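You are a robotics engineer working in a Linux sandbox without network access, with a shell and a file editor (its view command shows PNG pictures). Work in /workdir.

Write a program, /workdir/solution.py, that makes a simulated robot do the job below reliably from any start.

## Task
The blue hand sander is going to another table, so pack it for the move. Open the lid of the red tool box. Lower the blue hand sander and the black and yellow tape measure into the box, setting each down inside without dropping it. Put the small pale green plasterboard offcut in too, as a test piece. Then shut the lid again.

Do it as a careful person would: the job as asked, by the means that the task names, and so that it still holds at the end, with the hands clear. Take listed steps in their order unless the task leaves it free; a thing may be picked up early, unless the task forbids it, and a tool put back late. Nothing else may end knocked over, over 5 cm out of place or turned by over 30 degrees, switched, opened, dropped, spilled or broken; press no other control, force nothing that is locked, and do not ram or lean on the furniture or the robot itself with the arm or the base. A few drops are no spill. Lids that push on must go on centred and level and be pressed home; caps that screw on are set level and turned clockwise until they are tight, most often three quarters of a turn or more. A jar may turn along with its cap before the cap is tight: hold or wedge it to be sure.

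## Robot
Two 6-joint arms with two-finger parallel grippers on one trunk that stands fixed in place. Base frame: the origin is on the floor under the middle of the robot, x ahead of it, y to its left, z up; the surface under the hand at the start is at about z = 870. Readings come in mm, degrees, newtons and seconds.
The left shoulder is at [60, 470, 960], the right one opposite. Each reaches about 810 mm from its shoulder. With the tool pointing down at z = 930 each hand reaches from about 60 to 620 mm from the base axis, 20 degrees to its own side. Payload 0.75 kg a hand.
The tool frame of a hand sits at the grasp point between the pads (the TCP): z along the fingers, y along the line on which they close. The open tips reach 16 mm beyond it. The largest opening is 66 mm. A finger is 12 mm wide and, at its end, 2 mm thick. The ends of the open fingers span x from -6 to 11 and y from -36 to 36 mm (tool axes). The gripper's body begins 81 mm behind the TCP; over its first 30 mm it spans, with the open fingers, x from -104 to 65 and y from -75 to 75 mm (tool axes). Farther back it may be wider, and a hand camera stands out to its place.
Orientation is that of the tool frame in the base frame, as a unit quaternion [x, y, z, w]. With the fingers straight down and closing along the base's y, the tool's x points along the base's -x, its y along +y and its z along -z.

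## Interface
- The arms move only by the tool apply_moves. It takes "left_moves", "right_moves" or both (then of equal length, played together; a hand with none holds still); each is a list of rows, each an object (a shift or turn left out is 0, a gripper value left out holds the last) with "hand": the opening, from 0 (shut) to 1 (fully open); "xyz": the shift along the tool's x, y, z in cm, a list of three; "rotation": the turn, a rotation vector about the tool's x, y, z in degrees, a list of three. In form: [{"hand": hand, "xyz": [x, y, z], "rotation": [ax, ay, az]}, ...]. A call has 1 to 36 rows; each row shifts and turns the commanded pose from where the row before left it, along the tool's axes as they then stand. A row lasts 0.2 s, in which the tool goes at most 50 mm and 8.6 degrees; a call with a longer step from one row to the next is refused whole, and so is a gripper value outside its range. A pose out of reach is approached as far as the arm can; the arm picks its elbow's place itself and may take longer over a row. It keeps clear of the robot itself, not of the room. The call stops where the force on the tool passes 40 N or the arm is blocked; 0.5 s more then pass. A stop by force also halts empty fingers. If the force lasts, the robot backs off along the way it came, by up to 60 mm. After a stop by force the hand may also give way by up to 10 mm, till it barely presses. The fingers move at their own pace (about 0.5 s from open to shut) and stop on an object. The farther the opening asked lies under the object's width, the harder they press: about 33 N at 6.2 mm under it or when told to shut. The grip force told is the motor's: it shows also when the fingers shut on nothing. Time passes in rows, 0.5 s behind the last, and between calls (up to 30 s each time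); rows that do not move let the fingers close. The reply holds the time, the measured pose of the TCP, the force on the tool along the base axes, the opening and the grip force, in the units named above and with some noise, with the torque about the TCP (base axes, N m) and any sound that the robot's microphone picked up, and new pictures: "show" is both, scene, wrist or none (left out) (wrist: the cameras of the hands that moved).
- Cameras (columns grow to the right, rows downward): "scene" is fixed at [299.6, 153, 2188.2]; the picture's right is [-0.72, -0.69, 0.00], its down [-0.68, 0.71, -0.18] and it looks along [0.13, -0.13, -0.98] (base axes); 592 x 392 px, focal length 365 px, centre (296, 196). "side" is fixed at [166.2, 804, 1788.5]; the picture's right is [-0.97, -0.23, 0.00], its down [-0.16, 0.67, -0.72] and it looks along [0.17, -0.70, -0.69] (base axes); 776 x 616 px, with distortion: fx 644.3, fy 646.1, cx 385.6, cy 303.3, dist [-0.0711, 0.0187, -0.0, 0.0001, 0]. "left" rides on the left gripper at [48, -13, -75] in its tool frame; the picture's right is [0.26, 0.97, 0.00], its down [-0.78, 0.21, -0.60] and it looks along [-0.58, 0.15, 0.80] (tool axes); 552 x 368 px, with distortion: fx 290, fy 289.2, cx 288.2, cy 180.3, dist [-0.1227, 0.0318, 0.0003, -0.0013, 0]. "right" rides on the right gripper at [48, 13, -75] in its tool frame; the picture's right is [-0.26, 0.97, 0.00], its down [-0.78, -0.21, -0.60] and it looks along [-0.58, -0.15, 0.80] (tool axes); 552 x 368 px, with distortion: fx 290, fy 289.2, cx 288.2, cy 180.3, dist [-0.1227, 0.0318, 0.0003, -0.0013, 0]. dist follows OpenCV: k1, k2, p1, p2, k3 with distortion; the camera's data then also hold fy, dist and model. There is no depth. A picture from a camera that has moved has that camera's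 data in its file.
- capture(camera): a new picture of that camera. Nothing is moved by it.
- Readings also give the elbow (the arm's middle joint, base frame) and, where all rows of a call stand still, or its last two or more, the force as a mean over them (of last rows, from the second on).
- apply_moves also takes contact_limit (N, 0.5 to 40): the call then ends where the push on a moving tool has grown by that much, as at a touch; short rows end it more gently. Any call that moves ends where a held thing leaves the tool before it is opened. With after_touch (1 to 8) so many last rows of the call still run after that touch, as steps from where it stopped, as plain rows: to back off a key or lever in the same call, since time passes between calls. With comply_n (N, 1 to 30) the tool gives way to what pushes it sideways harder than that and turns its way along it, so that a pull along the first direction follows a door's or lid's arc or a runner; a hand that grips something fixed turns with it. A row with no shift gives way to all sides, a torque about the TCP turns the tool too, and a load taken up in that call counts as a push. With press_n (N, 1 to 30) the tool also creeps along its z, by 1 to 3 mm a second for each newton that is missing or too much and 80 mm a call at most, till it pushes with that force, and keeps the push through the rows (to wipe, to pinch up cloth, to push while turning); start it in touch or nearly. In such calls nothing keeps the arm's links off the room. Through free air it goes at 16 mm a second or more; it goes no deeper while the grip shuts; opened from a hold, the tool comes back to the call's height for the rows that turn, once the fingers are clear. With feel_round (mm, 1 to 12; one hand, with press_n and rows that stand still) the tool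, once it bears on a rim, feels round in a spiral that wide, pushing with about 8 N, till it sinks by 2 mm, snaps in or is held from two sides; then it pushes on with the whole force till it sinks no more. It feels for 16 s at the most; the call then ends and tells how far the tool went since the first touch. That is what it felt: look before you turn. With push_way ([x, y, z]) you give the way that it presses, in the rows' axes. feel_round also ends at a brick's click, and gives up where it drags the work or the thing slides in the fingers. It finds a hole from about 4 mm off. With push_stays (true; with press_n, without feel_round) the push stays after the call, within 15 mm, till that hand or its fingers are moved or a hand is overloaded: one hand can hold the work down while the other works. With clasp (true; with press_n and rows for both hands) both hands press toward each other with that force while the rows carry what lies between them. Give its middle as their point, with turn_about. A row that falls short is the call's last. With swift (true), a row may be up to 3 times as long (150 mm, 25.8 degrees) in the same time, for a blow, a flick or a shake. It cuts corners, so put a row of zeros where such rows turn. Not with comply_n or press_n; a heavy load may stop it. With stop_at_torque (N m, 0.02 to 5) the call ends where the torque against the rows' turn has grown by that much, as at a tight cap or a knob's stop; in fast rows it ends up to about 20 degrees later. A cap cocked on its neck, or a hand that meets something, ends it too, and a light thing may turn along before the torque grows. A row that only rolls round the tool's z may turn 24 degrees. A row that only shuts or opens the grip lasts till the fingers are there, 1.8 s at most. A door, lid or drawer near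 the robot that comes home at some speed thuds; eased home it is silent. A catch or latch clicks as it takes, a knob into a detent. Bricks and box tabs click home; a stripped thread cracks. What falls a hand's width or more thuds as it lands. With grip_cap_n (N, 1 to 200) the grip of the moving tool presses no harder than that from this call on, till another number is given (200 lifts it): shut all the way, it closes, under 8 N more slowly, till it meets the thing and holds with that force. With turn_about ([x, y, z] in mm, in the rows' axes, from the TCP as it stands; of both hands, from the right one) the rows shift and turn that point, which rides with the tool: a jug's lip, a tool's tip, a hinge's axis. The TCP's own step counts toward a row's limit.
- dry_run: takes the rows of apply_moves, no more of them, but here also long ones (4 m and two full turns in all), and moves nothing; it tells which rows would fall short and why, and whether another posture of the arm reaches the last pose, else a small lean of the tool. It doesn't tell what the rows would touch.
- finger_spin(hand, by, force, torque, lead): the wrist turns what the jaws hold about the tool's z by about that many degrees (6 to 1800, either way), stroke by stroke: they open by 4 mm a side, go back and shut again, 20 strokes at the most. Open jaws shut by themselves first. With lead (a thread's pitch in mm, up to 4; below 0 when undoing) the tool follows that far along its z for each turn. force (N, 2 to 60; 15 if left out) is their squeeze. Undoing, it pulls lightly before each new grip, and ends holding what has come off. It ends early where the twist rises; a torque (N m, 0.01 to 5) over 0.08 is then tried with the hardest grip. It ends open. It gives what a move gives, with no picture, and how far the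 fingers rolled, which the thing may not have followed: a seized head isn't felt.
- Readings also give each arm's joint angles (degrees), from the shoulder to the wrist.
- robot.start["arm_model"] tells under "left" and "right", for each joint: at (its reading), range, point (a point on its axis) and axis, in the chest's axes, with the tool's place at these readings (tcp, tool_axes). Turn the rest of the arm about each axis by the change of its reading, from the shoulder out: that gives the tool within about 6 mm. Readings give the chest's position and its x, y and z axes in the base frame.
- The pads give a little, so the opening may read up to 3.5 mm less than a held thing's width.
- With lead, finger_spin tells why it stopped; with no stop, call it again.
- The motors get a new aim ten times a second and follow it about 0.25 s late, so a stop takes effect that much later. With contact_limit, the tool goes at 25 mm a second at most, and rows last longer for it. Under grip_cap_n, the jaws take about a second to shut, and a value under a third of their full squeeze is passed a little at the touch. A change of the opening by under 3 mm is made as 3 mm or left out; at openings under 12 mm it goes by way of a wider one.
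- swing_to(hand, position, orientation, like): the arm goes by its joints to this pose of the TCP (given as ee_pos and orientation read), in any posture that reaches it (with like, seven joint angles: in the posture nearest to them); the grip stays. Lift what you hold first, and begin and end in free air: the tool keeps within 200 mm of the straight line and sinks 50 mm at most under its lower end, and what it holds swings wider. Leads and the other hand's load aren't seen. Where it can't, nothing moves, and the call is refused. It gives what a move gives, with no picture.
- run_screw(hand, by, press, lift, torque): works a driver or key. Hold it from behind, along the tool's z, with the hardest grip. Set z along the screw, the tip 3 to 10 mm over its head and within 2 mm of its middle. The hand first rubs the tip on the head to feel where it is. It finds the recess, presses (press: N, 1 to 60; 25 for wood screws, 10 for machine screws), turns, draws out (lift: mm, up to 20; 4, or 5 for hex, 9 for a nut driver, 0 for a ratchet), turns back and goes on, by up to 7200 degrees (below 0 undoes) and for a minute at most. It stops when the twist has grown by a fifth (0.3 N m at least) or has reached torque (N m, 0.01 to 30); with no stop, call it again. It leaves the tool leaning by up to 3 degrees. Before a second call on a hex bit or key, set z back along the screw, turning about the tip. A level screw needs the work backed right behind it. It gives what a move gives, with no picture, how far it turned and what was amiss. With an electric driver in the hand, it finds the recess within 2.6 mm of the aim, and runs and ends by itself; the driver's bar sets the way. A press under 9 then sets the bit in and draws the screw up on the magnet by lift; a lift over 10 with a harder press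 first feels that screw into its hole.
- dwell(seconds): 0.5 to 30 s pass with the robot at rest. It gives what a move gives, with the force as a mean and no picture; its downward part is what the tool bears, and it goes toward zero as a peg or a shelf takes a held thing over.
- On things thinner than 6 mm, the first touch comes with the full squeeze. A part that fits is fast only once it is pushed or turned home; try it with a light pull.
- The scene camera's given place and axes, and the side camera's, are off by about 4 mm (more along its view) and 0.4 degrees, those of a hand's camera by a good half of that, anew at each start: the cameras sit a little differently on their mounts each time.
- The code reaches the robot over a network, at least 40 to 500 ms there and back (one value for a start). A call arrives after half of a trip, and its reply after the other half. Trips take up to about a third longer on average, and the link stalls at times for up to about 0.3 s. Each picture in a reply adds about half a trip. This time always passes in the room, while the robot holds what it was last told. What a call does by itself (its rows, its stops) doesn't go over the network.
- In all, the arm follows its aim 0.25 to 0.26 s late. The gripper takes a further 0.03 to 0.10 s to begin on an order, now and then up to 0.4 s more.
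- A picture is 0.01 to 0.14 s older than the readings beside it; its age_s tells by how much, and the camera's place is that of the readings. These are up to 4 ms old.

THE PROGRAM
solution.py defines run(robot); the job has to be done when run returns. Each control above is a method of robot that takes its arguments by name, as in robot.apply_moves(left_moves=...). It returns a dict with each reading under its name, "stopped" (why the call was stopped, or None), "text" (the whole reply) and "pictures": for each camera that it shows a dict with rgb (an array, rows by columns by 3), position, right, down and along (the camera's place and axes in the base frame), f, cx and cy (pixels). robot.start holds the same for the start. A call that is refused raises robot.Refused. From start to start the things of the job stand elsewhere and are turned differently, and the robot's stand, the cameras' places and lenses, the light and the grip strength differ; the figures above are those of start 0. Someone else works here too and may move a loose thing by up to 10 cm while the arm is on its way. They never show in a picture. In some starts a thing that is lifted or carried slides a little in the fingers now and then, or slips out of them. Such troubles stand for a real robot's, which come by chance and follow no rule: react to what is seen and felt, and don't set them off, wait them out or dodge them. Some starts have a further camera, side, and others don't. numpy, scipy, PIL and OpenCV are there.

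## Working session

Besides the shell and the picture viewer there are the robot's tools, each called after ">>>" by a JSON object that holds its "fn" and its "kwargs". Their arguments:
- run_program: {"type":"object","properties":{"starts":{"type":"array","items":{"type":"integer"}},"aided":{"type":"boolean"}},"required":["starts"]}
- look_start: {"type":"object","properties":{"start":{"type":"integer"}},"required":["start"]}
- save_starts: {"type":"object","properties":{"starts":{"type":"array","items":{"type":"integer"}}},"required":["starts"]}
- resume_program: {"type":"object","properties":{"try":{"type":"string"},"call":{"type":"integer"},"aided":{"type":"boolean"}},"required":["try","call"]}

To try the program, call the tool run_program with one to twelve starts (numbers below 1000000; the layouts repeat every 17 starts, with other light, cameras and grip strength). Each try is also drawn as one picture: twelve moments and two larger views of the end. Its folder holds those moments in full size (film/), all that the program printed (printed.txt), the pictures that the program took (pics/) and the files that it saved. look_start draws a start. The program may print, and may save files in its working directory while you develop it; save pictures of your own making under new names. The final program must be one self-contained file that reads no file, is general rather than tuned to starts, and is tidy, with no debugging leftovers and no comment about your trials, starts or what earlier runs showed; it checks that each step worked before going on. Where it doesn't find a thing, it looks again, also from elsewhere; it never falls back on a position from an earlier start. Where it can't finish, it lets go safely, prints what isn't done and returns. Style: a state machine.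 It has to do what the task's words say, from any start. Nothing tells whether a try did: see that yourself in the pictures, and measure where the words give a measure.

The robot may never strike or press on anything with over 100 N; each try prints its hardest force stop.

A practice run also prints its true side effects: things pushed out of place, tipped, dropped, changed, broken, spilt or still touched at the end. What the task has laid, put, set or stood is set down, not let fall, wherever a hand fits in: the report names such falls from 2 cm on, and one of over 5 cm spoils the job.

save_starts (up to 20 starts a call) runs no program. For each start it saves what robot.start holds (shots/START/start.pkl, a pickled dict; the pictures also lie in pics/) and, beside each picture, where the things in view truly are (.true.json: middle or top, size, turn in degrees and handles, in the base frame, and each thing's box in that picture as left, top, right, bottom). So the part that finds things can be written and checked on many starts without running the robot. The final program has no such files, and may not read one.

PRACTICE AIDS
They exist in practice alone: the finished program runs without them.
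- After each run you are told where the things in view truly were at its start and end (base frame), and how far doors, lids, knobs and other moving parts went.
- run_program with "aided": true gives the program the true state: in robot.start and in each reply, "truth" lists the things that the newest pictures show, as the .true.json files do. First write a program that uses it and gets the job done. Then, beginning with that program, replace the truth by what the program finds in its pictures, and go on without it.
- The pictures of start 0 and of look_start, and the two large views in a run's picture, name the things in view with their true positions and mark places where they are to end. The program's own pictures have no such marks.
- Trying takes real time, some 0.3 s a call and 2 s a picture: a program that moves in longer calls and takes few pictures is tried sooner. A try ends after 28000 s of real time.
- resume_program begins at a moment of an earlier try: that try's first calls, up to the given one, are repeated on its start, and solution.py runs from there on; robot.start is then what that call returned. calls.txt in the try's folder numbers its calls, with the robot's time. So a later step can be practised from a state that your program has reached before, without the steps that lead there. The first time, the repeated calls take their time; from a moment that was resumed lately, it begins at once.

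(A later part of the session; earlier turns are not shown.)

```bash
cd /workdir && cat src/50_room.py
```

```text
# ---------------------------------------------------------------------------- planning

LOOK = shift([18, 0, -70])
SAFE_MARGIN, FAIR_MARGIN, TIGHT_MARGIN, GRAZING_MARGIN = 20.0, 13.0, 5.0, -10.0
ENTRY_HEIGHT, LIFT_HEIGHT, RELEASE_PLAY, DRAG_GAP = 160, 70, 18, 33
HAND_BLOCK = (-104, -75, -240), (65, 75, 16)
FINGER_BALLS = np.array([(2, 1, 11, 5), (2, 3, -2, 7), (-5, 7, -22, 9), (11, 7, -22, 9),
                         (-13, 11, -45, 11), (20, 11, -45, 11), (-13, 11, -68, 11), (20, 11, -68, 11)], float)
BODY_BALLS = np.vstack([grid((-12, 12), range(-62, 63, 31), (-94,), (13,)), grid((51,), (-13, 13), (-80,), (16,)),
                        [(40, 0, -102, 14), (-80, 0, -122, 29), (-48, 0, -135, 26)],
                        grid((0,), (0,), (-125, -165, -205), (38,))])


class Room:
    """What an arm has to keep clear of, as blocks given by a pose and two opposite corners."""

    def __init__(self, box, blocks):
        lid = box.lid()
        walls = [(box.pose @ spin(Z, yaw + turn) @ shift(inside * X) @ spin(Y, lean), (0, -half, 0), (9, half, Box.RIM))
                 for yaw, inside, lean, half in ((0, 92, 3.7, 200), (90, 189, 2.3, 108)) for turn in (0, 180)]
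        blocks = blocks + walls + [(lid, (-214, -199, 0), (0, 199, 57)), (lid, (-120, -80, 57), (-94, 80, 87)),
                                   (lid, (-222, -148, -25), (-208, 148, 20))]
        self.box = box
        self.blocks = [(inverse(pose), np.add(low, high) / 2, np.subtract(high, low) / 2) for pose, low, high in blocks]

    def distance(self, points):
        nearest = np.full(points.shape[:-1], np.inf)
        for into_block, middle, half in self.blocks:
            outside = np.abs(placed(points, into_block) - middle) - half
            nearest = np.minimum(nearest, length(np.maximum(outside, 0)) + np.minimum(outside.max(axis=-1), 0))
        return nearest

    def clearance(self, shoulder, tools, gap, load=None, floor=None):
        """For each tool pose, the least distance of hand, forearm and load (points in the tool
        frame) from the blocks. The body is to clear the table, or everything the given floor."""
        fingers = np.vstack([(FINGER_BALLS + (0, gap / 2, 0, 0)) * (1, sign, 1, 1) for sign in (1, -1)])
        balls = np.vstack([BODY_BALLS, fingers])
        wrist = wrist_of(tools)[..., None, :]
        elbow = position(elbow_of(shoulder, joints_of(shoulder, tools)))[..., None, :]
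        forearm = wrist + (elbow - wrist) * np.linspace(0.2, 1, 5)[:, None]
        points = [forearm, placed(balls[:, :3], tools)] + ([] if load is None else [placed(load, tools)])
        points = np.concatenate(points, axis=-2)
        radii = np.zeros(points.shape[-2])
        radii[:5 + len(balls)] = np.r_[[36] * 5, balls[:, 3]]
        height = points[..., 2] - radii
        height = height[..., :5 + len(BODY_BALLS)] - TABLE if floor is None else height - floor
        return np.minimum((self.distance(points) - radii).min(axis=-1), height.min(axis=-1))

    def margin(self, shoulder, tools, gap, load=None):
        """The clearance, or something far below zero where a pose is out of reach."""
        return self.clearance(shoulder, tools, gap, load) - 1000 * (slack(shoulder, tools) < 0)


class TableTop:
    """A map of the table top. A cell is taken where it last looked greyer than the table does,
    and a little doubtful till it has been seen without glare."""

    XS, YS = range(220, 661, 10), range(-740, 741, 10)
    CELLS = grid(XS, YS, (TABLE + 40,))

    def __init__(self):
        self.taken = np.full(len(self.CELLS), 0.05)

    def note(self, view):
        pixels = view.pixels(view.local(self.CELLS))
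        shown = view.shows(pixels) & (view.look_up(view.rgb, pixels)[:, 0] < 250)
        brown = view.colour_at("brown", self.CELLS[shown])
        self.taken[shown] = brown < np.percentile(brown, 40) - 0.1

    def share_taken(self, thing, spots):
        """How much of the ground under and round the thing is taken by others, at each of the spots."""
        half = thing.high[:2]
        own = np.all(np.abs(placed(self.CELLS, inverse(thing.pose))[:, :2]) < half + 20, axis=1)
        ground = placed(grid(*np.linspace(-half - 40, half + 40, 19).T, (0,)), spots)
        row, column, _ = np.round((ground - self.CELLS[0]) / 10).astype(int).T
        return (self.taken * ~own)[row * len(self.YS) + column].mean(axis=0)


def raised(shoulder, tool, heights):
    """The tool at each of the heights above its pose, leaned where the reach calls for it."""
    return np.stack([leaned(shoulder, shift(height * Z) @ tool) for height in heights])


def way_in(shoulder, tool):
    return raised(shoulder, tool, range(ENTRY_HEIGHT, 0, -20))


def way_out(shoulder, tool):
    return raised(shoulder, tool @ shift(-35 * Z), range(0, ENTRY_HEIGHT - 30, 20))


def comfort(margin, least):
    """Rates a margin: each millimetre counts most while there are few, and none once it is ample."""
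    return np.where(margin < least, -np.inf, -np.maximum(SAFE_MARGIN + 8 - margin, 0) ** 2 / 12)


def ease(shoulder, tools):
    """Rates postures: upright, well within reach, and with the wrist near its middle."""
    ratings = np.full(len(tools), -np.inf)
    near = length(wrist_of(tools) - shoulder) <= EASY_REACH
    if near.any():
        tilt = np.degrees(np.arccos(np.clip(-tools[near, 2, 2], -1, 1)))
        room, roll = slack(shoulder, tools[near]), joints_of(shoulder, tools[near])[:, 5]
        ratings[near] = np.where(room < 0, -np.inf, 0.3 * np.minimum(room, 20) - tilt ** 2 / 250 - np.abs(roll) / 60)
    return ratings


def rate_grasps(shoulder, room, thing, least):
    tools = thing.pose @ thing.grasps
    way = np.stack([tools, tools @ shift(-35 * Z), tools @ LOOK, *raised(shoulder, tools, (35, 70, 130))])
    margin = room.margin(shoulder, way, thing.opening).min(axis=0)
    failures = sum(length(rotation(inverse(failed) @ tools)) < 15 for failed in thing.failed_grasps)
    faults = 2.5 * np.abs(thing.tipping(thing.grasps)) + 6 * failures + 20 * thing.makeshift
    return comfort(margin, least) + ease(shoulder, tools) - faults


def spots_in_box(room, thing):
    """Poses on the box's floor with their ratings, which fall with the distance from its berth."""
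    x, y, yaw = grid(range(-45, 46, 10), range(-145, 146, 10), range(0, 360, 15)).T
    spots = room.box.pose @ shift(np.column_stack([x, y, x * 0 + Box.FLOOR])) @ spin(Z, yaw)
    free = room.distance(placed(thing.corners(), spots)).min(axis=-1)
    astray = 0 if thing.berth is None else np.hypot(x - thing.berth[0], y - thing.berth[1])
    return spots, comfort(free + 8, TIGHT_MARGIN) - 0.8 * astray


def spots_on_table(room, thing, side, table_top):
    """Poses beside the box with their ratings. Best are those with bare table all round."""
    x, y, yaw = grid(range(380, 501, 30), side * np.arange(220, 581, 30), range(0, 360, 30)).T
    spots = shift(np.column_stack([x, y, x * 0 + TABLE])) @ spin(Z, yaw)
    free = room.distance(placed(thing.corners(), spots)).min(axis=-1)
    gone = length(position(spots) - position(thing.pose))
    taken = table_top.share_taken(thing, spots)
    usable = (free > 40) & (gone > 40) & (taken < 0.12)
    return spots, np.where(usable, 0.2 * np.minimum(free, 130) - 300 * taken, -np.inf)


def best_choice(ratings, least, *margins):
    """The index of the best choice that keeps the least margin, or None. Margins are costly, so
    each function of them is asked only about batches of choices that can still win."""
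    best, best_rating = None, -np.inf
    for batch in np.array_split(np.argsort(-ratings), 1 + len(ratings) // 200):
        rating = ratings[batch]
        for margin in margins:
            batch, rating = batch[rating > best_rating], rating[rating > best_rating]
            if len(batch):
                rating = np.minimum(rating, ratings[batch] + comfort(margin(batch), least))
        if len(batch) and rating.max() > best_rating:
            best, best_rating = batch[np.argmax(rating)], rating.max()
    return best


def best_placing(shoulder, room, thing, grasps, grasp_ratings, spots, spot_ratings, least):
    """The best pair of a grasp and a spot to put the thing down on, or None."""
    def pairs(choices):
        return grasps[choices // len(spots)], spots[choices % len(spots)]

    def margin_at_rest(choices):
        grasp, spot = pairs(choices)
        return room.margin(shoulder, spot @ grasp, thing.width + RELEASE_PLAY)

    def margin_on_ways(choices):
        grasp, spot = pairs(choices)
        load = placed(thing.corners(), inverse(grasp))
        entering = room.margin(shoulder, way_in(shoulder, spot @ grasp), thing.width, load)
        leaving = room.margin(shoulder, way_out(shoulder, spot @ grasp), thing.width + RELEASE_PLAY)
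        return np.vstack([entering, leaving]).min(axis=0)

    ratings = np.add.outer(grasp_ratings, spot_ratings)
    for row, grasp in zip(ratings, grasps):
        row[np.isfinite(row)] += ease(shoulder, spots[np.isfinite(row)] @ grasp)
    best = best_choice(ratings.ravel(), least, margin_at_rest, margin_on_ways)
    return None if best is None else pairs(best)


def pushed(thing, tips, pulls):
    """The middle and the long axis of a flat thing after fingertips have been pulled along the
    table from where they were set down. All are complex numbers: x + iy."""
    middle, axis = complex(*position(thing.pose)[:2]), complex(*thing.pose[:2, 0])
    gyration = 0.3 * np.sum(thing.high[:2] ** 2)
    for share, tip in itertools.product(np.linspace(0, 1, 30), tips):
        point = (tip + share * pulls - middle) / axis
        past_end, past_side = thing.high[0] - np.abs(point.real), thing.high[1] - np.abs(point.imag)
        inward = -np.where(past_end < past_side, np.sign(point.real), 1j * np.sign(point.imag))
        lever = (point.conjugate() * inward).imag
        slide = np.maximum(np.minimum(past_end, past_side), 0) / (1 + lever ** 2 / gyration)
        middle, axis = middle + slide * inward * axis, axis * np.exp(1j * slide * lever / gyration)
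    return middle, axis


def remoteness(shoulder, middle, axis):
    """Grows with a flat thing's distance, and with that of a wrist whose hand takes it end on."""
    away = middle - complex(*shoulder[:2])
    wrist = np.minimum(np.abs(away + 180 * axis), np.abs(away - 180 * axis))
    return np.maximum(np.abs(away) - 540, 0) + 0.5 * np.maximum(wrist - 560, 0)


def best_drag(shoulder, room, thing, least):
    """Where to set the fingertips behind an edge of a flat thing (in its frame) and how to pull,
    or None. A pull beside the middle, or askew to the hand, mostly turns it but needs less reach."""
    middle, inward = position(thing.pose), heading(shoulder - position(thing.pose))
    way, askew, beside, far = grid(range(-100, 101, 10), (0, 0.5, 1), range(-50, 51, 10), range(50, 131, 20)).T
    along, twist = shift(middle) @ spin(Z, inward + way), -askew * way
    ahead, aside = np.moveaxis((inverse(thing.pose) @ along)[:, :2, :2], 2, 0)
    tips = beside * 1j + np.array([[-1j], [1j]]) * DRAG_GAP / 2 * np.exp(1j * np.radians(twist))
    to_sides = (thing.high[:2] + np.sign(ahead) * aside * tips.imag[..., None]) / (np.abs(ahead) + 1e-9)
    in_line = np.abs(tips.imag) < np.abs(aside) @ thing.high[:2] + 6
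    behind = np.where(in_line, to_sides.min(axis=2) + tips.real, 0).max(axis=0) + 8
    pull = np.exp(1j * np.radians(inward + way))
    left = np.mean([remoteness(shoulder, *pushed(thing, complex(*middle[:2]) + (tips - behind + miss) * pull, far * pull))
                    for miss in (-6j, 0, 6j)], axis=0)
    gain = remoteness(shoulder, complex(*middle[:2]), complex(*thing.pose[:2, 0])) - left
    ratings = np.where(gain > 5, 0.3 * gain - 0.02 * np.abs(far - 80) - 0.4 * np.abs(beside) - 0.2 * np.abs(twist), -np.inf)
    tools = along @ shift(3 * Z - behind[:, None] * X + beside[:, None] * Y) @ spin(Z, twist)
    tilts = np.arange(0, 53, 4)
    tools = (tools[:, None] @ spin(Y, 180 + tilts) @ spin(Z, 180) @ shift(-13 * Z)).reshape(-1, 4, 4)
    pulls = np.repeat(along[:, :3, 0] * far[:, None], len(tilts), axis=0)

    def margin(choices):
        tool, slides = tools[choices], shift(np.linspace(0, 1, 5)[:, None, None] * pulls[choices])
        path = np.stack([*slides @ tool, *raised(shoulder, tool, (40,)), look_pose(middle, tool)])
        return np.minimum(room.margin(shoulder, path, DRAG_GAP).min(axis=0),
                          room.distance(placed(thing.corners(), slides[2:] @ thing.pose)).min(axis=(0, 2)))

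    best = best_choice(np.repeat(ratings, len(tilts)) + ease(shoulder, tools), least, margin)
    return None if best is None else (inverse(thing.pose) @ tools[best], pulls[best])


def look_pose(point, tool):
    """The tool, turned as it is, where its camera has a good view of a point."""
    return shift(point - position(tool)) @ tool @ shift(-15 * Z) @ LOOK


def overview(shoulder, point, distance):
    """The steepest pose within easy reach from which the hand's camera faces a point."""
    seen_at = np.array([48, 0, -75]) + distance * unit([-0.47, 0, 0.88])
    tools = (shift(point) @ spin(Z, heading(point - shoulder)) @ spin(Y, 180 - np.arange(0, 60, 2))) @ shift(-seen_at)
    return tools[np.argmax(np.minimum(slack(shoulder, tools), 12))]


def free_way(shoulder, room, start, goal, gap, load):
    """Tool poses along the shortest way by the joints, over a few raised points, that keeps clear."""
    def detours(tool):
        here = position(tool)
        moves = grid((0, 70, 140, 210), (0, 80), np.maximum(TABLE + np.array([130, 210, 290, 370]) - here[2], 0))
        moves = moves @ np.array([unit((shoulder - here) * (1, 1, 0)), unit(shoulder * Y), Z])
        points = leaned(shoulder, shift(np.unique(moves, axis=0)) @ tool)
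        return [[]] + [[point] for point in points[slack(shoulder, points) >= 0]]

    def effort(joints):
        return np.abs(np.diff(joints, axis=0) * (1.5, 1.5, 1, 0.7, 0.7, 0.6)).max(axis=1)

    def cost(way):
        height = 0 if load is None else position(way)[:, 2].max()
        return effort(joints_of(shoulder, way)).sum() + 3 * len(way) + 0.4 * height

    ways = [np.array([start, *first, *second, goal]) for first in detours(start) for second in detours(goal)]
    best, least_lack = None, 8.0
    for way in sorted(ways, key=cost):
        joints = joints_of(shoulder, way)
        steps = [np.linspace(a, b, int(far / 4) + 2)[1:] for a, b, far in zip(joints, joints[1:], effort(joints))]
        tools = tool_of(shoulder, np.vstack([joints[:1], *steps]))
        clearance = room.clearance(shoulder, tools, gap, load, TABLE + 45)
        gone = np.r_[0, np.cumsum(length(np.diff(position(tools), axis=0)))]
        wanted = np.minimum(clearance[0] + 0.15 * gone, clearance[-1] + 0.15 * (gone[-1] - gone))
        lack = np.max(np.minimum(wanted - 3, SAFE_MARGIN + 10) - clearance)
        if lack < least_lack:
            best, least_lack = tools[1:], lack
        if lack <= 0:
            break
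    return best
```

```bash
cd /workdir && cat src/70_job.py
```

```text
# ---------------------------------------------------------------------------- the job

HANDOVER_ANGLE, PINCH_ANGLE, NEARLY_OPEN = 21.0, 52.0, 101.0
HANDLE_GAP, LID_GAP, LID_PINCH, ENTRY_DROP = 56.0, 50.0, 7.0, 34.0
MOST_HITCHES, MOST_SETBACKS, MOST_DEAD_ENDS, MOST_STEPS = 1, 15, 2, 180


def handle_grips(sign):
    """Ways to hold the carrying handle from one side, in the lid's frame."""
    return np.array([turned(aimed((-110, 38 * sign, 74), (0, -sign * math.sin(tilt), -math.cos(tilt)), sign * X),
                            spin(Y, -roll)) for tilt in np.radians((30, 40, 50)) for roll in (8, 16)])


def under_lid(box, sign, angle, drop=16.0):
    """A level hand astride the lid's side wall, with one finger this far under its front edge."""
    edge = position(box.lid(angle) @ shift([-211, 196 * sign, 0]))
    return shift(edge - position(box.pose)) @ box.pose @ aimed((25, 0, -drop), X, Y)


def astride_open_lid(box, sign):
    wall = position(box.lid(Box.OPEN) @ shift([-178, 196 * sign, 10]))
    return shift(wall - position(box.pose)) @ box.pose @ aimed((0, 0, 0), X, Y)


def lid_angle(box, hold, pose):
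    """The lid's angle when the hand that has this hold on it, in the lid's frame, is at the pose."""
    (x0, _, z0), (x, _, z) = position(hold), position(inverse(box.lid(0)) @ pose)
    return math.degrees(math.atan2(z, -x) - math.atan2(z0, -x0))


def steps(start, end, step):
    return np.linspace(start, end, int(abs(end - start) / step) + 2)[1:]


class Job:
    """The state machine. Each state does one step, checks it and returns the next state."""

    def __init__(self, robot):
        self.robot = robot
        self.arms = [Arm(robot, side) for side in SHOULDERS]
        self.things = things_to_pack()
        self.box, self.table_top, self.clutter, self.dead_ends = None, TableTop(), [], 0
        self.lifter = self.helper = self.handle_grip = self.handle_hold = self.held_box = None
        self.lid_holders = set()
        self.arm = self.thing = self.grasp = self.spot = self.pull = self.least_margin = None
        self.into_box, self.holding, self.hitches = False, False, 0

    def run(self):
        state, setbacks = self.survey, 0
        for _ in range(MOST_STEPS):
            try:
                state = state()
            except (Setback, self.robot.Refused) as setback:
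                print(f"{state.__name__}: {setback}")
                state, setbacks = self.recover, setbacks + 1
            if state is None:
                return
            if setbacks > MOST_SETBACKS:
                break
        self.give_up()

    # ------------------------------------------------------------------ looking

    def fixed_view(self, camera="scene"):
        view = View(self.robot.capture(camera=camera)["pictures"][camera], np.eye(4), FIXED_CAMERA_DOUBT)
        for arm in self.arms:
            for link in arm.links():
                view.hide(link, 1)
        return view

    def views(self):
        """Ever more views: the fixed cameras, the hands over the places where missing things were
        last, and then the hands all over the table."""
        scene = self.fixed_view()
        self.table_top.note(scene)
        yield scene
        if "side" in self.robot.start["pictures"]:
            yield self.fixed_view("side")
        for thing in self.things:
            if not thing.found and thing.pose is not None:
                arm = self.nearest_arm(thing)
                self.travel(arm, overview(arm.shoulder, position(thing.pose), 300))
                yield arm.view()
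        for x, y in ((400, 420), (620, 400), (400, 600), (500, 180), (250, 280)):
            for arm in self.arms:
                if self.box or y > 300:
                    self.travel(arm, overview(arm.shoulder, np.array([x, y * arm.sign, TABLE]), 400))
                    yield arm.view()
            yield self.fixed_view()

    def find_box(self, view, angles=(0, Box.OPEN)):
        """Brings the box, and the things packed in it, up to date; tells whether the view shows it."""
        fits = [self.box.resting_fit(view, 15, 6)] if self.box else []
        if self.box and self.box.angle in (0, Box.OPEN):
            fits.append(self.box.fit(view, 15, 0))
        if max(map(quality, fits), default=0) < 0.7:
            fits += Box.fits(view, angles)
        best = max((fit for fit in fits if fit.quality > 0.45), key=lambda fit: fit.matched, default=None)
        if best is None:
            return False
        pose = on_table(position(best.box.pose), heading(best.box.pose[:3, 0]))
        for thing in self.things:
            if thing.packed:
                thing.pose = pose @ inverse(self.box.pose) @ thing.pose
        self.box = Box(pose, best.box.angle)
        return True

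    def confirm_box(self):
        """Makes sure that the box is still where it was while an arm came near."""
        before = self.box
        if not self.find_box(self.fixed_view(), (before.angle,)):
            raise Setback("the box is not to be seen")
        if length(placed(Box.BODY, self.box.pose) - placed(Box.BODY, before.pose)).max() > 20:
            raise Setback("the box has moved")

    def find_thing(self, thing, view):
        """Whether the view shows the thing; one that is packed need not show."""
        fit = thing.search(view)
        pose = fit and on_table(position(fit.pose), heading(fit.pose[:3, 0]))
        if fit and not self.box.covers(position(pose)):
            thing.pose, thing.packed, thing.falls = pose, False, 0
            return True
        inside = [seed for seed in thing.seeds(view) if self.box.angle > 60 and self.box.covers(position(seed))]
        if inside and not thing.packed:
            thing.pose = shift(Box.FLOOR * Z) @ (pose if fit else inside[0])
            thing.packed, thing.falls = True, thing.falls + 1
        return thing.packed

    def find_clutter(self, view):
        """Notes where other bright red things stand tall on the table."""
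        self.clutter = []
        for points, area in view.blobs("red", 0.5, TABLE):
            foot = points[view.colour_at("red", points + 50 * Z) > 0.5]
            if area > 1000 and len(foot) > 10 and length(foot - position(self.box.pose)).min() > 300:
                middle, (long, wide), yaw = cv2.minAreaRect(foot[:, :2].astype(np.float32))
                self.clutter.append((on_table(middle, yaw), (-long / 2, -wide / 2, 0), (long / 2, wide / 2, 175)))

    def view_of_lid(self, arm):
        self.travel(arm, overview(arm.shoulder, position(self.box.lid() @ shift([-107, 95 * arm.sign, 57])), 285))
        return arm.view()

    def box_as_seen(self, arm):
        """The box, shifted so that the lid's handle is where this hand sees it."""
        view = self.view_of_lid(arm)
        fit = max((Box(self.box.pose, self.box.angle + more).fit(view, 20, 3) for more in (-4, 0, 4)),
                  key=lambda fit: fit.matched)
        seen, expected = (position(box.lid(fit.box.angle) @ self.handle_grip) for box in (fit.box, self.box))
        if fit.quality < 0.35 or length(seen - expected) > 30:
            raise Setback("the lid is not where it was expected")
        return Box(shift(seen - expected) @ self.box.pose, fit.box.angle)

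    def sight(self, arm, thing):
        """Corrects the thing's pose by the hand's camera; tells how far it was off."""
        view, before = arm.view(), thing.pose
        fit = max((thing.fit(view, before, distance) for distance in (8, 20)), key=quality)
        other = thing.search(view)
        if other and other.quality > fit.quality + 0.1 and length(position(other.pose) - position(before)) < 140:
            fit = other
        fit = thing.right_way_round(view, fit)
        if fit.quality < thing.least_quality:
            raise Setback(f"the {thing.name} is not where it was expected")
        middle = shift(thing.high[2] * 0.7 * Z)
        thing.pose = shift(position(fit.pose @ middle)) @ spin(Z, heading(fit.pose[:3, 0])) @ inverse(middle)
        return max(length(position(thing.pose) - position(before)), length(rotation(inverse(thing.pose) @ before)))

    def load_has_slid(self):
        """Looks at the thing in the hand, and corrects the grasp if it lies well off it."""
        view, expected = self.arm.view(LOAD_DOUBT), self.arm.pose() @ inverse(self.grasp)
        fit = max((self.thing.fit(view, expected, distance) for distance in (6, 15)), key=quality)
        slide = position(inverse(expected) @ fit.pose) * (1, 0, 1)
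        if fit.quality < 0.6 or length(slide) < 8:
            return False
        self.grasp = shift(-slide) @ self.grasp
        return True

    # ------------------------------------------------------------------ planning

    def room(self, arm, without=None, angle=None):
        blocks = self.clutter + [(other.pose(), *HAND_BLOCK) for other in self.arms if other is not arm]
        for thing in self.things:
            if thing is not without and thing.pose is not None:
                blocks += [(thing.pose, low, high) for low, high in thing.blocks]
        return Room(Box(self.box.pose, self.box.angle if angle is None else angle), blocks)

    def travel(self, arm, goal):
        """Takes the hand, with what it holds, to a pose by a free way."""
        loaded = self.holding and arm is self.arm
        load = placed(self.thing.corners(), inverse(self.grasp)) if loaded else None
        way = [goal]
        if self.box:
            way = free_way(arm.shoulder, self.room(arm, self.thing if loaded else None), arm.goal, goal, arm.gap, load)
        if way is None:
            raise Setback(f"the {arm.side} arm has no free way")
        arm.more_trailing = np.zeros((2, 6))
        arm.move(*way, step=20 if loaded else 30)

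    def park(self):
        for arm in self.arms:
            if arm.wrist_flipped:
                arm.swing_to(arm.home_posture)
            if length(position(arm.goal) - position(arm.home)) > 30:
                self.travel(arm, arm.home)

    def nearest_arm(self, thing):
        return min(self.arms, key=lambda arm: length(arm.shoulder - position(thing.pose)))

    def plan_placing(self, thing, into_box, least, grasp=None):
        """A grasp (if none is given) and a spot in the box or beside it, or None."""
        arm = self.nearest_arm(thing) if grasp is None else self.arm
        room, open_room = self.room(arm, thing), self.room(arm, thing, Box.OPEN)
        if into_box:
            room, spots = open_room, spots_in_box(open_room, thing)
        else:
            spots = spots_on_table(open_room, thing, arm.sign, self.table_top)
        grasps = (thing.grasps, rate_grasps(arm.shoulder, room, thing, least)) if grasp is None else (grasp[None], [0])
        return best_placing(arm.shoulder, room, thing, *grasps, *spots, least)

    def first_awkward(self, things, least):
        """Rehearses the packing; gives the first thing that can't go straight into the box."""
        poses = [thing.pose for thing in things]
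        awkward = None
        for thing in things:
            plan = self.plan_placing(thing, True, least)
            if plan is None:
                awkward = thing
                break
            thing.pose = plan[1]
        for thing, pose in zip(things, poses):
            thing.pose = pose
        return awkward

    def choose_move(self, thing, into_box, least):
        """Plans to pack a thing, or else to set it aside or draw it nearer; tells whether it can."""
        arm = self.nearest_arm(thing)
        self.arm, self.thing, self.into_box, self.least_margin, self.pull = arm, thing, into_box, least, None
        self.grasp, self.spot = self.plan_placing(thing, into_box, least) or (None, None)
        if self.grasp is None and thing.flat and not into_box:
            self.grasp, self.pull = best_drag(arm.shoulder, self.room(arm, thing), thing, least) or (None, None)
        return self.grasp is not None

    def choose_shift(self, awkward, least):
        """Plans to shift an awkward thing, or another that hinders this; tells whether it can."""
        if self.choose_move(awkward, False, least):
            return True
        for other in self.things:
            if other is not awkward and not other.packed and other.shifts < 2:
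                pose, other.pose = other.pose, None
                hinders = self.choose_move(awkward, False, least)
                other.pose = pose
                if hinders and self.choose_move(other, False, least):
                    return True
        return False

    def choose_retaking(self):
        """Plans to take up a thing that fell into the box, to set it down properly; tells whether it can."""
        for thing in self.things:
            if 0 < thing.falls <= 2 and self.choose_move(thing, True, TIGHT_MARGIN):
                thing.packed = False
                return True
        return False

    def choose_lid_hands(self):
        def room_to_move(choice):
            arm, grip = choice
            tools = self.box.lid(np.array([0, HANDOVER_ANGLE + 3])) @ grip
            bend = joints_of(arm.shoulder, tools)[:, 2].min()
            return min(slack(arm.shoulder, tools).min(), 20) + min(bend, 55) + 5 * (arm.side == "right")

        choices = [(arm, grip) for arm in self.arms for grip in handle_grips(arm.sign)]
        self.lifter, self.handle_grip = max(choices, key=room_to_move)
        self.helper = next(arm for arm in self.arms if arm is not self.lifter)

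    # ------------------------------------------------------------------ states: finding out

    def survey(self):
        """Finds the box and the things."""
        self.park()
        box_found = False
        for thing in self.things:
            thing.found = False
        for view in self.views():
            if not box_found and self.find_box(view):
                box_found = True
                self.find_clutter(view)
            for thing in self.things:
                thing.found = thing.found or box_found and self.find_thing(thing, view)
            if all(thing.found for thing in self.things):
                self.park()
                return self.decide if all(arm.calibrated for arm in self.arms) else self.calibrate
        missing = ", ".join(thing.name for thing in self.things if not thing.found)
        raise Setback(f"not found: {missing if box_found else 'the box'}")

    def calibrate(self):
        """Each hand looks at the lid, to learn where it truly is; that also bares the table under its home."""
        for arm in self.arms:
            view, pose = self.view_of_lid(arm), arm.pose()
            seeds = [pose @ spin(Z, twist) @ inverse(pose) @ self.box.pose for twist in (-8, 0, 8)]
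            fit = max((Box(seed, self.box.angle).fit(view, 30, 0) for seed in seeds), key=lambda fit: fit.matched)
            true_pose = self.box.pose @ inverse(fit.box.pose) @ pose
            if fit.quality < 0.55 or length(position(true_pose) - position(pose)) > 35:
                raise Setback(f"the {arm.side} hand does not see the lid where it should be")
< truncated lines 302-317 >
...IR_MARGIN, 2), (least, 6)):
            if lid_open and self.choose_move(waiting[0], True, wanted):
                return self.approach
            awkward = waiting[0] if lid_open else self.first_awkward(waiting, wanted)
            if awkward is None:
                return self.raise_lid
            if awkward.shifts < most_shifts and self.choose_shift(awkward, least):
                return self.approach
        self.dead_ends += 1
        if self.dead_ends > MOST_DEAD_ENDS:
            return self.give_up
        return self.take_open_lid if lid_open else self.raise_lid

    # ------------------------------------------------------------------ states: the lid

    def take_handle(self):
        """Grips the lid's handle as deeply as it can, with the fingertips resting on the lid."""
        arm = self.lifter
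        self.held_box = self.box_as_seen(arm)
        grip = self.held_box.lid() @ self.handle_grip
        self.travel(arm, grip @ shift(-80 * Z))
        arm.grip(HANDLE_GAP)
        arm.move(grip @ shift(-50 * Z))
        arm.move(grip @ shift(-25 * Z), step=10)
        arm.settle(4)
        arm.push(grip, step=10)
        arm.push(shift(-max(arm.above(grip) + 10, 0) * Z) @ grip, step=4)
        arm.relax()
        arm.grip(0)
        if not 21 < arm.gap < 32:
            raise Setback("the hand has no good hold on the lid's handle")
        self.lid_holders.add(arm)
        arm.goal = arm.pose()
        self.handle_hold = inverse(self.held_box.lid()) @ arm.goal

    def swing_handle(self, angle, move):
        """Swings the hand on the handle about the hinge; tells how far the lid truly went."""
        arm, box, hold = self.lifter, self.held_box, self.handle_hold
        before = box.angle
        try:
            move(*box.lid(steps(lid_angle(box, hold, arm.goal), angle, 2)) @ hold, step=8)
        except Setback as setback:
            print(f"{setback}; at long reach the joints' friction alone can cause that")
        self.box.angle = box.angle = lid_angle(box, hold, arm.pose())
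        if arm.gap < 14:
            raise Setback("the handle slipped out of the hand")
        return box.angle - before

    def turn_by_handle(self, angle):
        """Swings the lid in short stages, each of which makes up for the sag of the one before."""
        box, rising = self.held_box, angle > 10
        for _ in range(9):
            rest = angle - box.angle
            if rest < 1.5 if rising else rest > -1.5 or "click" in self.lifter.report:
                return
            self.swing_handle(box.angle + np.clip(rest, -5, 5), self.lifter.move)

    def turn_on_finger(self, angle):
        arm = self.helper
        arm.move(*(under_lid(self.box, arm.sign, step) for step in steps(self.box.angle, angle, 3)), step=11)
        arm.settle(4)
        self.box.angle = angle

    def leave_handle(self):
        self.lifter.grip(HANDLE_GAP)
        self.lid_holders.discard(self.lifter)
        self.lifter.move(self.lifter.goal @ shift(-80 * Z))
        self.travel(self.lifter, self.lifter.home)
        self.lifter.grip(OPEN_GAP)

    def leave_lid(self):
        self.lid_holders.discard(self.helper)
        self.helper.move(self.helper.goal @ shift(-85 * Z), step=12)
        self.helper.grip(OPEN_GAP)

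    def turn_by_side_wall(self, angle):
        """Pinches the lid's side wall and swings the lid to an angle, keeping the hand level."""
        arm, box = self.helper, self.box
        arm.grip(0, LID_PINCH)
        if not 1.5 < arm.gap < 12:
            raise Setback("the hand missed the lid's side wall")
        self.lid_holders.add(arm)
        arm.goal = level = arm.pose()
        hold = inverse(box.lid()) @ level
        for stage in np.array_split(steps(box.angle, angle, 3), 4):
            arm.move(*shift(position(box.lid(stage) @ hold) - position(level)) @ level, step=11)
            box.angle = lid_angle(box, hold, arm.pose())
        if arm.gap < 1.5:
            raise Setback("the lid slipped out of the hand")
        arm.grip(LID_GAP)

    def raise_lid(self):
        """One hand raises the lid a little by its handle; the other waits in front of it."""
        self.helper.grip(LID_GAP)
        self.travel(self.helper, under_lid(self.box, self.helper.sign, HANDOVER_ANGLE, ENTRY_DROP) @ shift(-85 * Z))
        self.take_handle()
        self.turn_by_handle(HANDOVER_ANGLE)
        if self.box.angle < HANDOVER_ANGLE - 4:
            raise Setback("the lid did not come up")
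        return self.prop_lid

    def prop_lid(self):
        """The other hand puts a finger under the lid's corner and takes its weight."""
        angle = self.box.angle
        self.confirm_box()
        arm, box = self.helper, Box(self.box.pose, angle)
        inside = under_lid(box, arm.sign, box.angle, ENTRY_DROP)
        arm.move(inside @ shift(-60 * Z))
        arm.settle()
        self.lid_holders.add(arm)
        arm.move(inside, step=10)
        arm.push(under_lid(box, arm.sign, box.angle, 8), step=6)
        self.leave_handle()
        if not self.find_box(self.fixed_view(), (0, HANDOVER_ANGLE)) or self.box.angle < 10:
            raise Setback("the lid does not rest on the finger")
        return self.swing_open

    def swing_open(self):
        """The finger lifts the lid till the hand can pinch its side wall and swing it back."""
        self.box.angle = HANDOVER_ANGLE
        self.turn_on_finger(PINCH_ANGLE)
        self.turn_by_side_wall(NEARLY_OPEN)
        if self.box.angle < 90:
            raise Setback("the lid did not swing open")
        self.box.angle = Box.OPEN
        self.leave_lid()
        return self.survey

    def take_open_lid(self):
        """One hand takes the open lid by its side wall and swings it forward."""
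        arm = self.helper
        arm.grip(LID_GAP)
        self.travel(arm, astride_open_lid(self.box, arm.sign) @ shift(-100 * Z))
        self.confirm_box()
        pinch = astride_open_lid(self.box, arm.sign)
        arm.move(pinch @ shift(-50 * Z))
        arm.settle()
        arm.move(pinch, step=10)
        arm.settle(4)
        self.turn_by_side_wall(PINCH_ANGLE - 4)
        return self.lower_lid

    def lower_lid(self):
        """The lid comes most of the way down on the finger, and the other hand takes its handle."""
        self.turn_on_finger(HANDOVER_ANGLE)
        self.take_handle()
        return self.ease_shut

    def ease_shut(self):
        """The finger leaves, and the hand on the handle eases the lid home."""
        arm, box = self.lifter, self.held_box
        if self.helper in self.lid_holders:
            self.helper.move(shift(-16 * Z) @ self.helper.pose(), step=8)
            self.leave_lid()
        self.turn_by_handle(5)
        for angle in np.arange(3.5, -11, -1.5):
            if "click" in arm.report or self.swing_handle(angle, arm.push) > -0.3 and box.angle < 2 and angle < 0:
                break
        shut = "click" in arm.report or box.angle < 3
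        self.box.angle = 0
        self.leave_handle()
        if not shut:
            raise Setback("the lid did not go home")
        return self.survey

    # ------------------------------------------------------------------ states: the things

    def approach(self):
        """Brings the open hand over the thing, and looks till it is sure of the thing's place."""
        arm, thing = self.arm, self.thing
        for _ in range(4):
            tool = thing.pose @ self.grasp
            self.travel(arm, tool @ LOOK if self.pull is None else look_pose(position(thing.pose), tool))
            off = self.sight(arm, thing)
            if off < 8:
                return self.pick if self.pull is None else self.drag
            if off > 15 and not self.choose_move(thing, self.into_box, self.least_margin):
                break
        raise Setback(f"the hand can't get at the {thing.name}")

    def shun_grasp(self, mishap):
        self.thing.failed_grasps.append(self.thing.pose @ self.grasp)
        raise Setback(f"the fingers {mishap} the {self.thing.name}")

    def pick(self):
        arm, thing = self.arm, self.thing
        arm.move(thing.pose @ self.grasp @ shift([8, 0, -42]))
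        arm.settle()
        if self.sight(arm, thing) > 12:
            raise Setback(f"the {thing.name} has moved")
        tool = thing.pose @ self.grasp
        arm.grip(thing.opening)
        arm.move(tool @ shift(-35 * Z))
        arm.settle(2)
        if thing.flat:
            arm.move(shift(20 * Z) @ tool, step=8)
            arm.settle()
            arm.land(tool)
        else:
            arm.move(tool, step=8)
            if arm.blocked():
                self.shun_grasp("came down on")
            arm.settle(4)
        arm.grip(0)
        if abs(arm.gap - thing.width + 1.5) > 6:
            self.shun_grasp("missed")
        self.holding, self.hitches = True, 0
        self.grasp = turned(self.grasp, spin(X, -thing.tipping(self.grasp)))
        arm.move(*raised(arm.shoulder, arm.goal, range(10, LIFT_HEIGHT + 1, 10)), step=10)
        return self.carry

    def check_hold(self):
        if self.arm.gap < self.thing.width - 10:
            raise Setback(f"the {self.thing.name} slipped out of the hand")

    def carry(self):
        """Takes the thing over its spot, or after repeated hitches back to where it was taken."""
        arm = self.arm
        self.check_hold()
        self.find_box(self.fixed_view())
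        if self.hitches > MOST_HITCHES:
            self.spot, self.into_box = self.thing.pose, self.box.covers(position(self.thing.pose))
        else:
            plan = self.plan_placing(self.thing, self.into_box, TIGHT_MARGIN, self.grasp)
            self.spot = plan[1] if plan else self.spot
        way = way_in(arm.shoulder, self.spot @ self.grasp)
        self.travel(arm, way[0 if self.into_box else -3])
        self.check_hold()
        if self.into_box:
            if self.load_has_slid():
                return self.carry
            in_box = inverse(self.box.pose) @ self.spot
            self.confirm_box()
            self.spot = self.box.pose @ in_box
        return self.set_down

    def shun_spot(self):
        self.clutter.append((self.spot, (-10, -10, 0), (10, 10, 30)))
        raise Setback(f"something is in the way of the {self.thing.name}")

    def set_down(self):
        arm, thing = self.arm, self.thing
        tool = self.spot @ self.grasp
        way = way_in(arm.shoulder, tool)
        for part in (way[:2], way[2:4], way[4:-1]) if self.into_box else (way[-2:-1],):
            arm.move(*part, step=10)
            if arm.blocked():
                self.shun_spot()
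            arm.settle(5)
        if arm.land(tool) > 18 and self.hitches <= MOST_HITCHES:
            self.shun_spot()
        self.check_hold()
        arm.grip(thing.width + RELEASE_PLAY)
        self.holding, thing.pose, thing.packed = False, self.spot, self.into_box
        thing.shifts, thing.falls = thing.shifts + 1, 0
        arm.move(*way_out(arm.shoulder, tool)[:None if self.into_box else 3], step=12)
        arm.grip(OPEN_GAP)
        return self.survey

    def drag(self):
        """Draws a flat thing that lies too far off for a grasp nearer with the fingertips."""
        arm, tool = self.arm, self.thing.pose @ self.grasp
        arm.grip(DRAG_GAP)
        arm.move(*raised(arm.shoulder, tool, (40,)))
        arm.settle()
        arm.land(tool)
        arm.push(shift(-7 * Z) @ arm.goal, shift(self.pull - 7 * Z) @ arm.goal, step=7)
        arm.move(*raised(arm.shoulder, shift(-0.1 * self.pull) @ arm.goal, (30, 60)))
        arm.grip(OPEN_GAP)
        self.thing.pose = shift(self.pull) @ self.thing.pose
        self.thing.shifts += 1
        return self.survey

    # ------------------------------------------------------------------ states: the end

    def back_off(self, arm):
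        """Takes a hand that is low or near something straight back and up."""
        level = abs(arm.goal[2, 2]) < 0.5
        clear = TABLE + (Box.RIM + 90 if self.box.covers(position(arm.goal)) else 100)
        rise = 0 if level else max(clear - position(arm.goal)[2], 0)
        if rise or self.room(arm).clearance(arm.shoulder, arm.goal, arm.gap) < SAFE_MARGIN:
            back = 0 if self.holding and arm is self.arm else 85 if level else 35
            way = raised(arm.shoulder, arm.goal @ shift(-back * Z), np.linspace(0, rise, 6))
            arm.move(*way[slack(arm.shoulder, way) > -10], arm.goal if rise + back == 0 else way[-1], step=12)

    def recover(self):
        """Goes on from wherever a setback has left the hands."""
        if self.box is None:
            return self.survey
        for arm in self.arms:
            arm.wait()
        if self.holding and abs(self.arm.gap - self.thing.width) < 10:
            self.hitches += 1
            self.back_off(self.arm)
            return self.carry
        self.holding = False
        if self.lifter in self.lid_holders and 14 < self.lifter.gap < 32:
            return self.ease_shut
        self.lid_holders.discard(self.lifter)
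        for arm in self.arms:
            if arm not in self.lid_holders:
                arm.grip(max(arm.gap, HANDLE_GAP))
                self.back_off(arm)
                arm.grip(OPEN_GAP)
        if self.helper in self.lid_holders:
            self.travel(self.lifter, self.lifter.home)
            self.helper.grip(LID_GAP)
            self.find_box(self.fixed_view(), range(0, Box.OPEN + 1, 15))
            if 0 < self.box.angle < Box.TIPS_OPEN:
                return self.lower_lid
            self.leave_lid()
        return self.survey

    def finish(self):
        if self.box.angle > 0:
            raise Setback("the lid is not shut")
        print("the sander, the tape measure and the offcut are in the box, and its lid is shut")
        for thing in self.things:
            if thing.falls:
                print(f"not done: the {thing.name} fell into the box and could not be set down")

    def put_load_down(self):
        if self.holding:
            self.hitches = MOST_HITCHES + 1
            self.carry()
            self.set_down()

    def let_lid_down(self):
        if self.lifter in self.lid_holders:
            self.ease_shut()
        elif self.helper in self.lid_holders:
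            self.helper.grip(LID_GAP)
            self.turn_on_finger(7)
            self.leave_lid()

    def give_up(self):
        """Lets go of everything as gently as it can, and tells what is not done."""
        for step in (self.put_load_down, self.let_lid_down, self.park):
            try:
                step()
            except (Setback, self.robot.Refused) as setback:
                print(f"{step.__name__}: {setback}")
        undone = [f"the {thing.name} is not in the box" for thing in self.things if not thing.packed]
        if self.box is None or self.box.angle > 0:
            undone.append("the lid is not known to be shut")
        print("not done: " + "; ".join(undone or ["the last check failed"]))


def run(robot):
    Job(robot).run()
```

```bash
cd /workdir && cat src/10_geometry.py src/20_kinematics.py src/60_arm.py
```

```text
"""Pack the hand sander, the tape measure and the plasterboard offcut into the red tool box.

One hand raises the lid by its carrying handle, the other takes it over by a side wall and swings
it open; shutting runs the other way round. A thing that can't go straight into the box is first
set aside or drawn nearer. Things are found by fitting their outlines in the fixed cameras, and
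again in the hand's camera just before each grasp. Lengths are in mm, angles in degrees, and poses
are 4 x 4 matrices (or stacks of them) in the base frame.
"""
import itertools
import math

import cv2
import numpy as np
from scipy.spatial.transform import Rotation

# ---------------------------------------------------------------------------- geometry

X, Y, Z = np.eye(3)
inverse = np.linalg.inv


def length(vector):
    return np.linalg.norm(vector, axis=-1)


def unit(vector):
    return np.asarray(vector, float) / length(vector)[..., None]


def shift(vector):
    pose = np.tile(np.eye(4), np.shape(vector)[:-1] + (1, 1))
    pose[..., :3, 3] = vector
    return pose


def spin(axis, angle=1.0):
    """A turn by the rotation vector axis * angle."""
    vector = np.asarray(axis, float) * np.asarray(angle, float)[..., None]
    pose = shift(np.zeros_like(vector))
    turns = Rotation.from_rotvec(vector.reshape(-1, 3), degrees=True).as_matrix()
    pose[..., :3, :3] = turns.reshape(vector.shape + (3,))
    return pose


def position(pose):
    return pose[..., :3, 3]


def rotation(pose):
    return Rotation.from_matrix(pose[..., :3, :3]).as_rotvec(degrees=True)


def heading(vector):
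    return np.degrees(np.arctan2(vector[..., 1], vector[..., 0]))


def aimed(point, z, y):
    """The tool at a point, with its fingers along z, closing as nearly along y as they can."""
    z = unit(z)
    y = unit(y - z * (y @ z))
    pose = shift(point)
    pose[:3, :3] = np.column_stack([np.cross(y, z), y, z])
    return pose


def turned(pose, turn):
    """A pose turned about its own origin, in the axes of the base."""
    return shift(position(pose)) @ turn @ shift(-position(pose)) @ pose


def placed(points, pose):
    return points @ np.swapaxes(pose[..., :3, :3], -1, -2) + pose[..., None, :3, 3]


def between(a, b, step=20.0, turn=5.0):
    """Poses on the straight way from a (left out) to b."""
    way, twist = position(b) - position(a), rotation(inverse(a) @ b)
    count = max(1, math.ceil(max(length(way) / step, length(twist) / turn)))
    shares = np.arange(1, count + 1) / count
    return shift(way * shares[:, None]) @ a @ spin(twist, shares)


def grid(*values):
    return np.array(list(itertools.product(*values)), float)


def ring(radius, start=0, end=360, count=25):
    angles = np.radians(np.linspace(start, end, count))
    return radius * np.column_stack([np.cos(angles), np.sin(angles)])


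def prism(outline, axis, *levels):
    """Points of a flat outline, repeated at the given levels along one axis."""
    return np.vstack([np.insert(outline, axis, level, axis=1) for level in levels])


def rounded_rectangle(centre, half, radius):
    corners = ((1, 1), (-1, 1), (-1, -1), (1, -1))
    return np.vstack([centre + (np.array(half) - radius) * corner + ring(radius, 90 * k, 90 * k + 90, 5)
                      for k, corner in enumerate(corners)])


# ---------------------------------------------------------------------------- the arm's build

SHOULDERS = {"left": np.array([60.0, 470, 960]), "right": np.array([60.0, -470, 960])}
UPPER_ARM, FOREARM, HAND = 305.9, 300.0, 200.0
EASY_REACH, FULL_REACH = 584.0, 598.0
LOWEST_JOINTS = np.array([-165, -85, 0, -165, 14, -160])
HIGHEST_JOINTS = np.array([165, 75, 155, 165, 120, 160])
OPEN_GAP = 66.0


def wrist_of(tool):
    return position(tool) - HAND * tool[..., :3, 2]


def joints_of(shoulder, tool):
    """Azimuth, lean of the upper arm, bend of the elbow and the three wrist angles."""
    wrist = wrist_of(tool) - shoulder
    bend = np.arccos(np.clip((length(wrist) ** 2 - UPPER_ARM ** 2 - FOREARM ** 2) / (2 * UPPER_ARM * FOREARM), -1, 1))
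    lean = (np.arctan2(length(wrist[..., :2]), wrist[..., 2])
            - np.arctan2(FOREARM * np.sin(bend), UPPER_ARM + FOREARM * np.cos(bend)))
    azimuth, lean, bend = heading(wrist), np.degrees(lean), np.degrees(bend)
    rest = spin(Y, -lean - bend) @ spin(Z, -azimuth) @ tool
    return np.stack([azimuth, lean, bend, heading(rest[..., :3, 2]),
                     np.degrees(np.arccos(np.clip(rest[..., 2, 2], -1, 1))),
                     heading(rest[..., 2, :3] * (-1, 1, 1))], axis=-1)


def elbow_of(shoulder, joints):
    return shift(shoulder) @ spin(Z, joints[..., 0]) @ spin(Y, joints[..., 1]) @ shift(UPPER_ARM * Z)


def tool_of(shoulder, joints):
    wrist = elbow_of(shoulder, joints) @ spin(Y, joints[..., 2]) @ shift(FOREARM * Z)
    return wrist @ spin(Z, joints[..., 3]) @ spin(Y, joints[..., 4]) @ spin(Z, joints[..., 5]) @ shift(HAND * Z)


def slack(shoulder, tool):
    """How far inside its range of easy postures the arm is; below 0 the pose is out of reach."""
    joints = joints_of(shoulder, tool)
    room = np.minimum(joints - LOWEST_JOINTS, HIGHEST_JOINTS - joints).min(axis=-1)
    return np.minimum(room, EASY_REACH + 1 - length(wrist_of(tool) - shoulder))


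def leaned(shoulder, tool, reach=EASY_REACH):
    """The pose, with the tool leaned about its grasp point as far as it takes to reach it."""
    back, to_shoulder = -tool[..., :3, 2], shoulder - position(tool)
    far = length(to_shoulder)
    allowed = np.arccos(np.clip((far ** 2 + HAND ** 2 - reach ** 2) / (2 * HAND * far), -1, 1))
    angle = np.arccos(np.clip(np.sum(back * to_shoulder, axis=-1) / far, -1, 1))
    return turned(tool, spin(unit(np.cross(back, to_shoulder) + 1e-9), np.degrees(np.maximum(angle - allowed, 0))))


def finger(gap, sign, depths):
    """Corners of a finger in the tool frame, at these depths behind its tip."""
    corners = np.vstack([grid((-2 - 0.1 * d, 8.4 + 0.22 * d), (0, 2 + 0.38 * d), (16 - d,)) for d in depths])
    return (corners + gap / 2 * Y) * (1, sign, 1)


# ---------------------------------------------------------------------------- driving an arm


class Setback(Exception):
    """A step did not go as planned."""


def usual_trailing(lean):
    """By how much each joint trails its command while its angle falls, and while it grows."""
    return np.array([[-0.2, -1.1 - 0.024 * lean, -0.4, -0.3, -0.4, -0.3],
                     [0.1, 0.5 - 0.007 * lean, 0.4, 0.4, 0.3, 0.2]])


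class Arm:
    """One arm. Its readings are off by errors of the wrist joints and of the shoulder's place,
    which it learns from a look at the box. Its commands lead each joint by what friction and sag
    take away; that depends on whether the joint's angle is growing."""

    def __init__(self, robot, side):
        self.robot, self.side = robot, side
        self.sign = 1 if side == "left" else -1
        self.shoulder, self.joint_errors = SHOULDERS[side], np.zeros(6)
        self.calibrated = False
        self.read(robot.start)
        self.forget_goal()
        self.home, self.home_posture = self.goal, self.posture

    def read(self, reply):
        point, quaternion, angles = (reply[f"{self.side}_{name}"] for name in ("ee_pos", "orientation", "joint angles"))
        self.posture = {"position": point, "orientation": quaternion, "like": angles}
        self.reading = shift(point) @ spin(Rotation.from_quat(quaternion).as_rotvec(degrees=True))
        self.wrist_flipped = angles[5] < 0
        self.gap = reply[f"{self.side}_finger_gap"]
        self.upward_force = reply[f"{self.side}_wrist_force"][2]
        self.report = reply.get("text", "")

    def forget_goal(self):
        self.command, self.goal = self.reading, self.pose()
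        self.growing, self.more_trailing = np.full(6, 0.5), np.zeros((2, 6))

    def pose(self):
        return tool_of(self.shoulder, joints_of(SHOULDERS[self.side], self.reading) + self.joint_errors)

    def above(self, pose):
        return position(self.pose())[2] - position(pose)[2]

    def links(self):
        """The corners of the hand and the arm, as a few convex bodies."""
        tool = self.pose()
        joints = self.shoulder, position(elbow_of(self.shoulder, joints_of(self.shoulder, tool))), wrist_of(tool)
        cube = grid((-45, 45), (-45, 45), (-45, 45))
        hand = grid((-104, 65), (-40, 40), (-200, -75)), grid((-25, 25), (-75, 75), (-105, 0))
        limbs = [np.vstack([cube + a, cube + b]) for a, b in zip(joints, joints[1:])]
        return limbs + [placed(part, tool) for part in hand]

    def calibrate(self, true_pose):
        """Takes the hand's true pose at the present reading."""
        self.shoulder = SHOULDERS[self.side] + wrist_of(true_pose) - wrist_of(self.reading)
        self.joint_errors = joints_of(self.shoulder, true_pose) - joints_of(SHOULDERS[self.side], self.reading)
        self.goal, self.calibrated = true_pose, True

    def send(self, rows, **options):
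        """Plays the rows; tells whether their poses were all within reach."""
        reply = self.robot.apply_moves(**{f"{self.side}_moves": rows}, **options)
        self.read(reply)
        if reply["stopped"]:
            self.forget_goal()
            raise Setback(f"the {self.side} arm was stopped ({reply['stopped']})")
        reached = "out of reach" not in self.report
        if not reached:
            self.swing_to(self.posture)
        return reached

    def swing_to(self, posture):
        """Goes to a posture by the joints, which also makes its command known again."""
        self.read(self.robot.swing_to(hand=self.side, **posture))
        self.forget_goal()

    def joints_for(self, goal):
        return joints_of(self.shoulder, leaned(self.shoulder, goal, FULL_REACH))

    def joint_misses(self):
        return self.joints_for(self.goal) - joints_of(self.shoulder, self.pose())

    def push(self, *goals, step=20.0):
        """Goes straight from goal to goal, by at most step millimetres a row."""
        way = [self.goal]
        for goal in goals:
            way.extend(between(way[-1], goal, step, step / 4.5))
        postures = self.joints_for(np.array(way)) - self.joint_errors
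        rows = []
        for last, joints in zip(postures, postures[1:]):
            self.growing = np.clip(self.growing + 2 * (joints - last), 0, 1)
            falling, growing = usual_trailing(joints[1]) + self.more_trailing
            aim = tool_of(SHOULDERS[self.side], joints + falling + self.growing * (growing - falling))
            for part in between(self.command, aim, 45, 8):
                change = inverse(self.command) @ part
                rows.append({"xyz": (position(change) / 10).tolist(), "rotation": rotation(change).tolist()})
                self.command = part
        self.goal = way[-1]
        for first in range(0, len(rows), 36):
            if not self.send(rows[first:first + 36]):
                raise Setback(f"the {self.side} arm fell short")

    def move(self, *goals, step=20.0):
        """Like push, but with nothing in the way, so that the next move can make up for the miss."""
        self.push(*goals, step=step)
        shares = np.array([1 - self.growing, self.growing])
        self.more_trailing = np.clip(self.more_trailing + 0.9 * shares * self.joint_misses(), -3, 3)

    def settle(self, within=2.5):
        """Brings the hand to its goal."""
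        for _ in range(4):
            miss = inverse(self.goal) @ self.pose()
            if length(position(miss)) < within and length(rotation(miss)) < 2:
                return
            misses = self.joint_misses()
            self.growing = np.where(np.abs(misses) > 0.25, misses > 0, self.growing)
            self.move(self.goal)

    def relax(self):
        """Stops pressing on what the hand touches, and leads no joint either way, so that none creeps."""
        self.goal, self.growing = self.pose(), np.full(6, 0.5)
        self.push(self.goal)

    def blocked(self):
        """Whether something has held the hand up on its way down."""
        return self.above(self.goal) > 6 and self.upward_force > 12

    def land(self, goal):
        """Comes down to a goal, and on in small steps till the hand or its load rests on something.
        Tells how far above the goal that was."""
        self.push(shift(14 * Z) @ goal, step=8)
        heights = [np.inf] * 3
        for _ in range(20):
            heights.append(self.above(goal))
            lag = position(self.reading)[2] - position(self.command)[2]
            felt = heights[-3] - heights[-1] < 3 and self.upward_force > 11
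            stalled = heights[-4] - heights[-1] < 2.5 and lag > 5
            if felt or stalled or lag > 18:
                self.relax()
                return heights[-1]
            self.push(shift(-3 * Z) @ self.goal)
        raise Setback(f"the {self.side} hand found nothing to rest on")

    def wait(self):
        self.send([{}, {}])

    def grip(self, gap, force=200):
        self.send([{"hand": float(np.clip(gap / OPEN_GAP, 0, 1))}, {}], grip_cap_n=force)

    def view(self, doubt=HAND_CAMERA_DOUBT):
        picture = self.robot.capture(camera=self.side)["pictures"][self.side]
        view = View(picture, self.pose() @ inverse(self.reading), doubt)
        for sign in (1, -1):
            view.hide(placed(finger(self.gap, sign, range(0, 80, 15)), self.pose()), 12)
        return view
```

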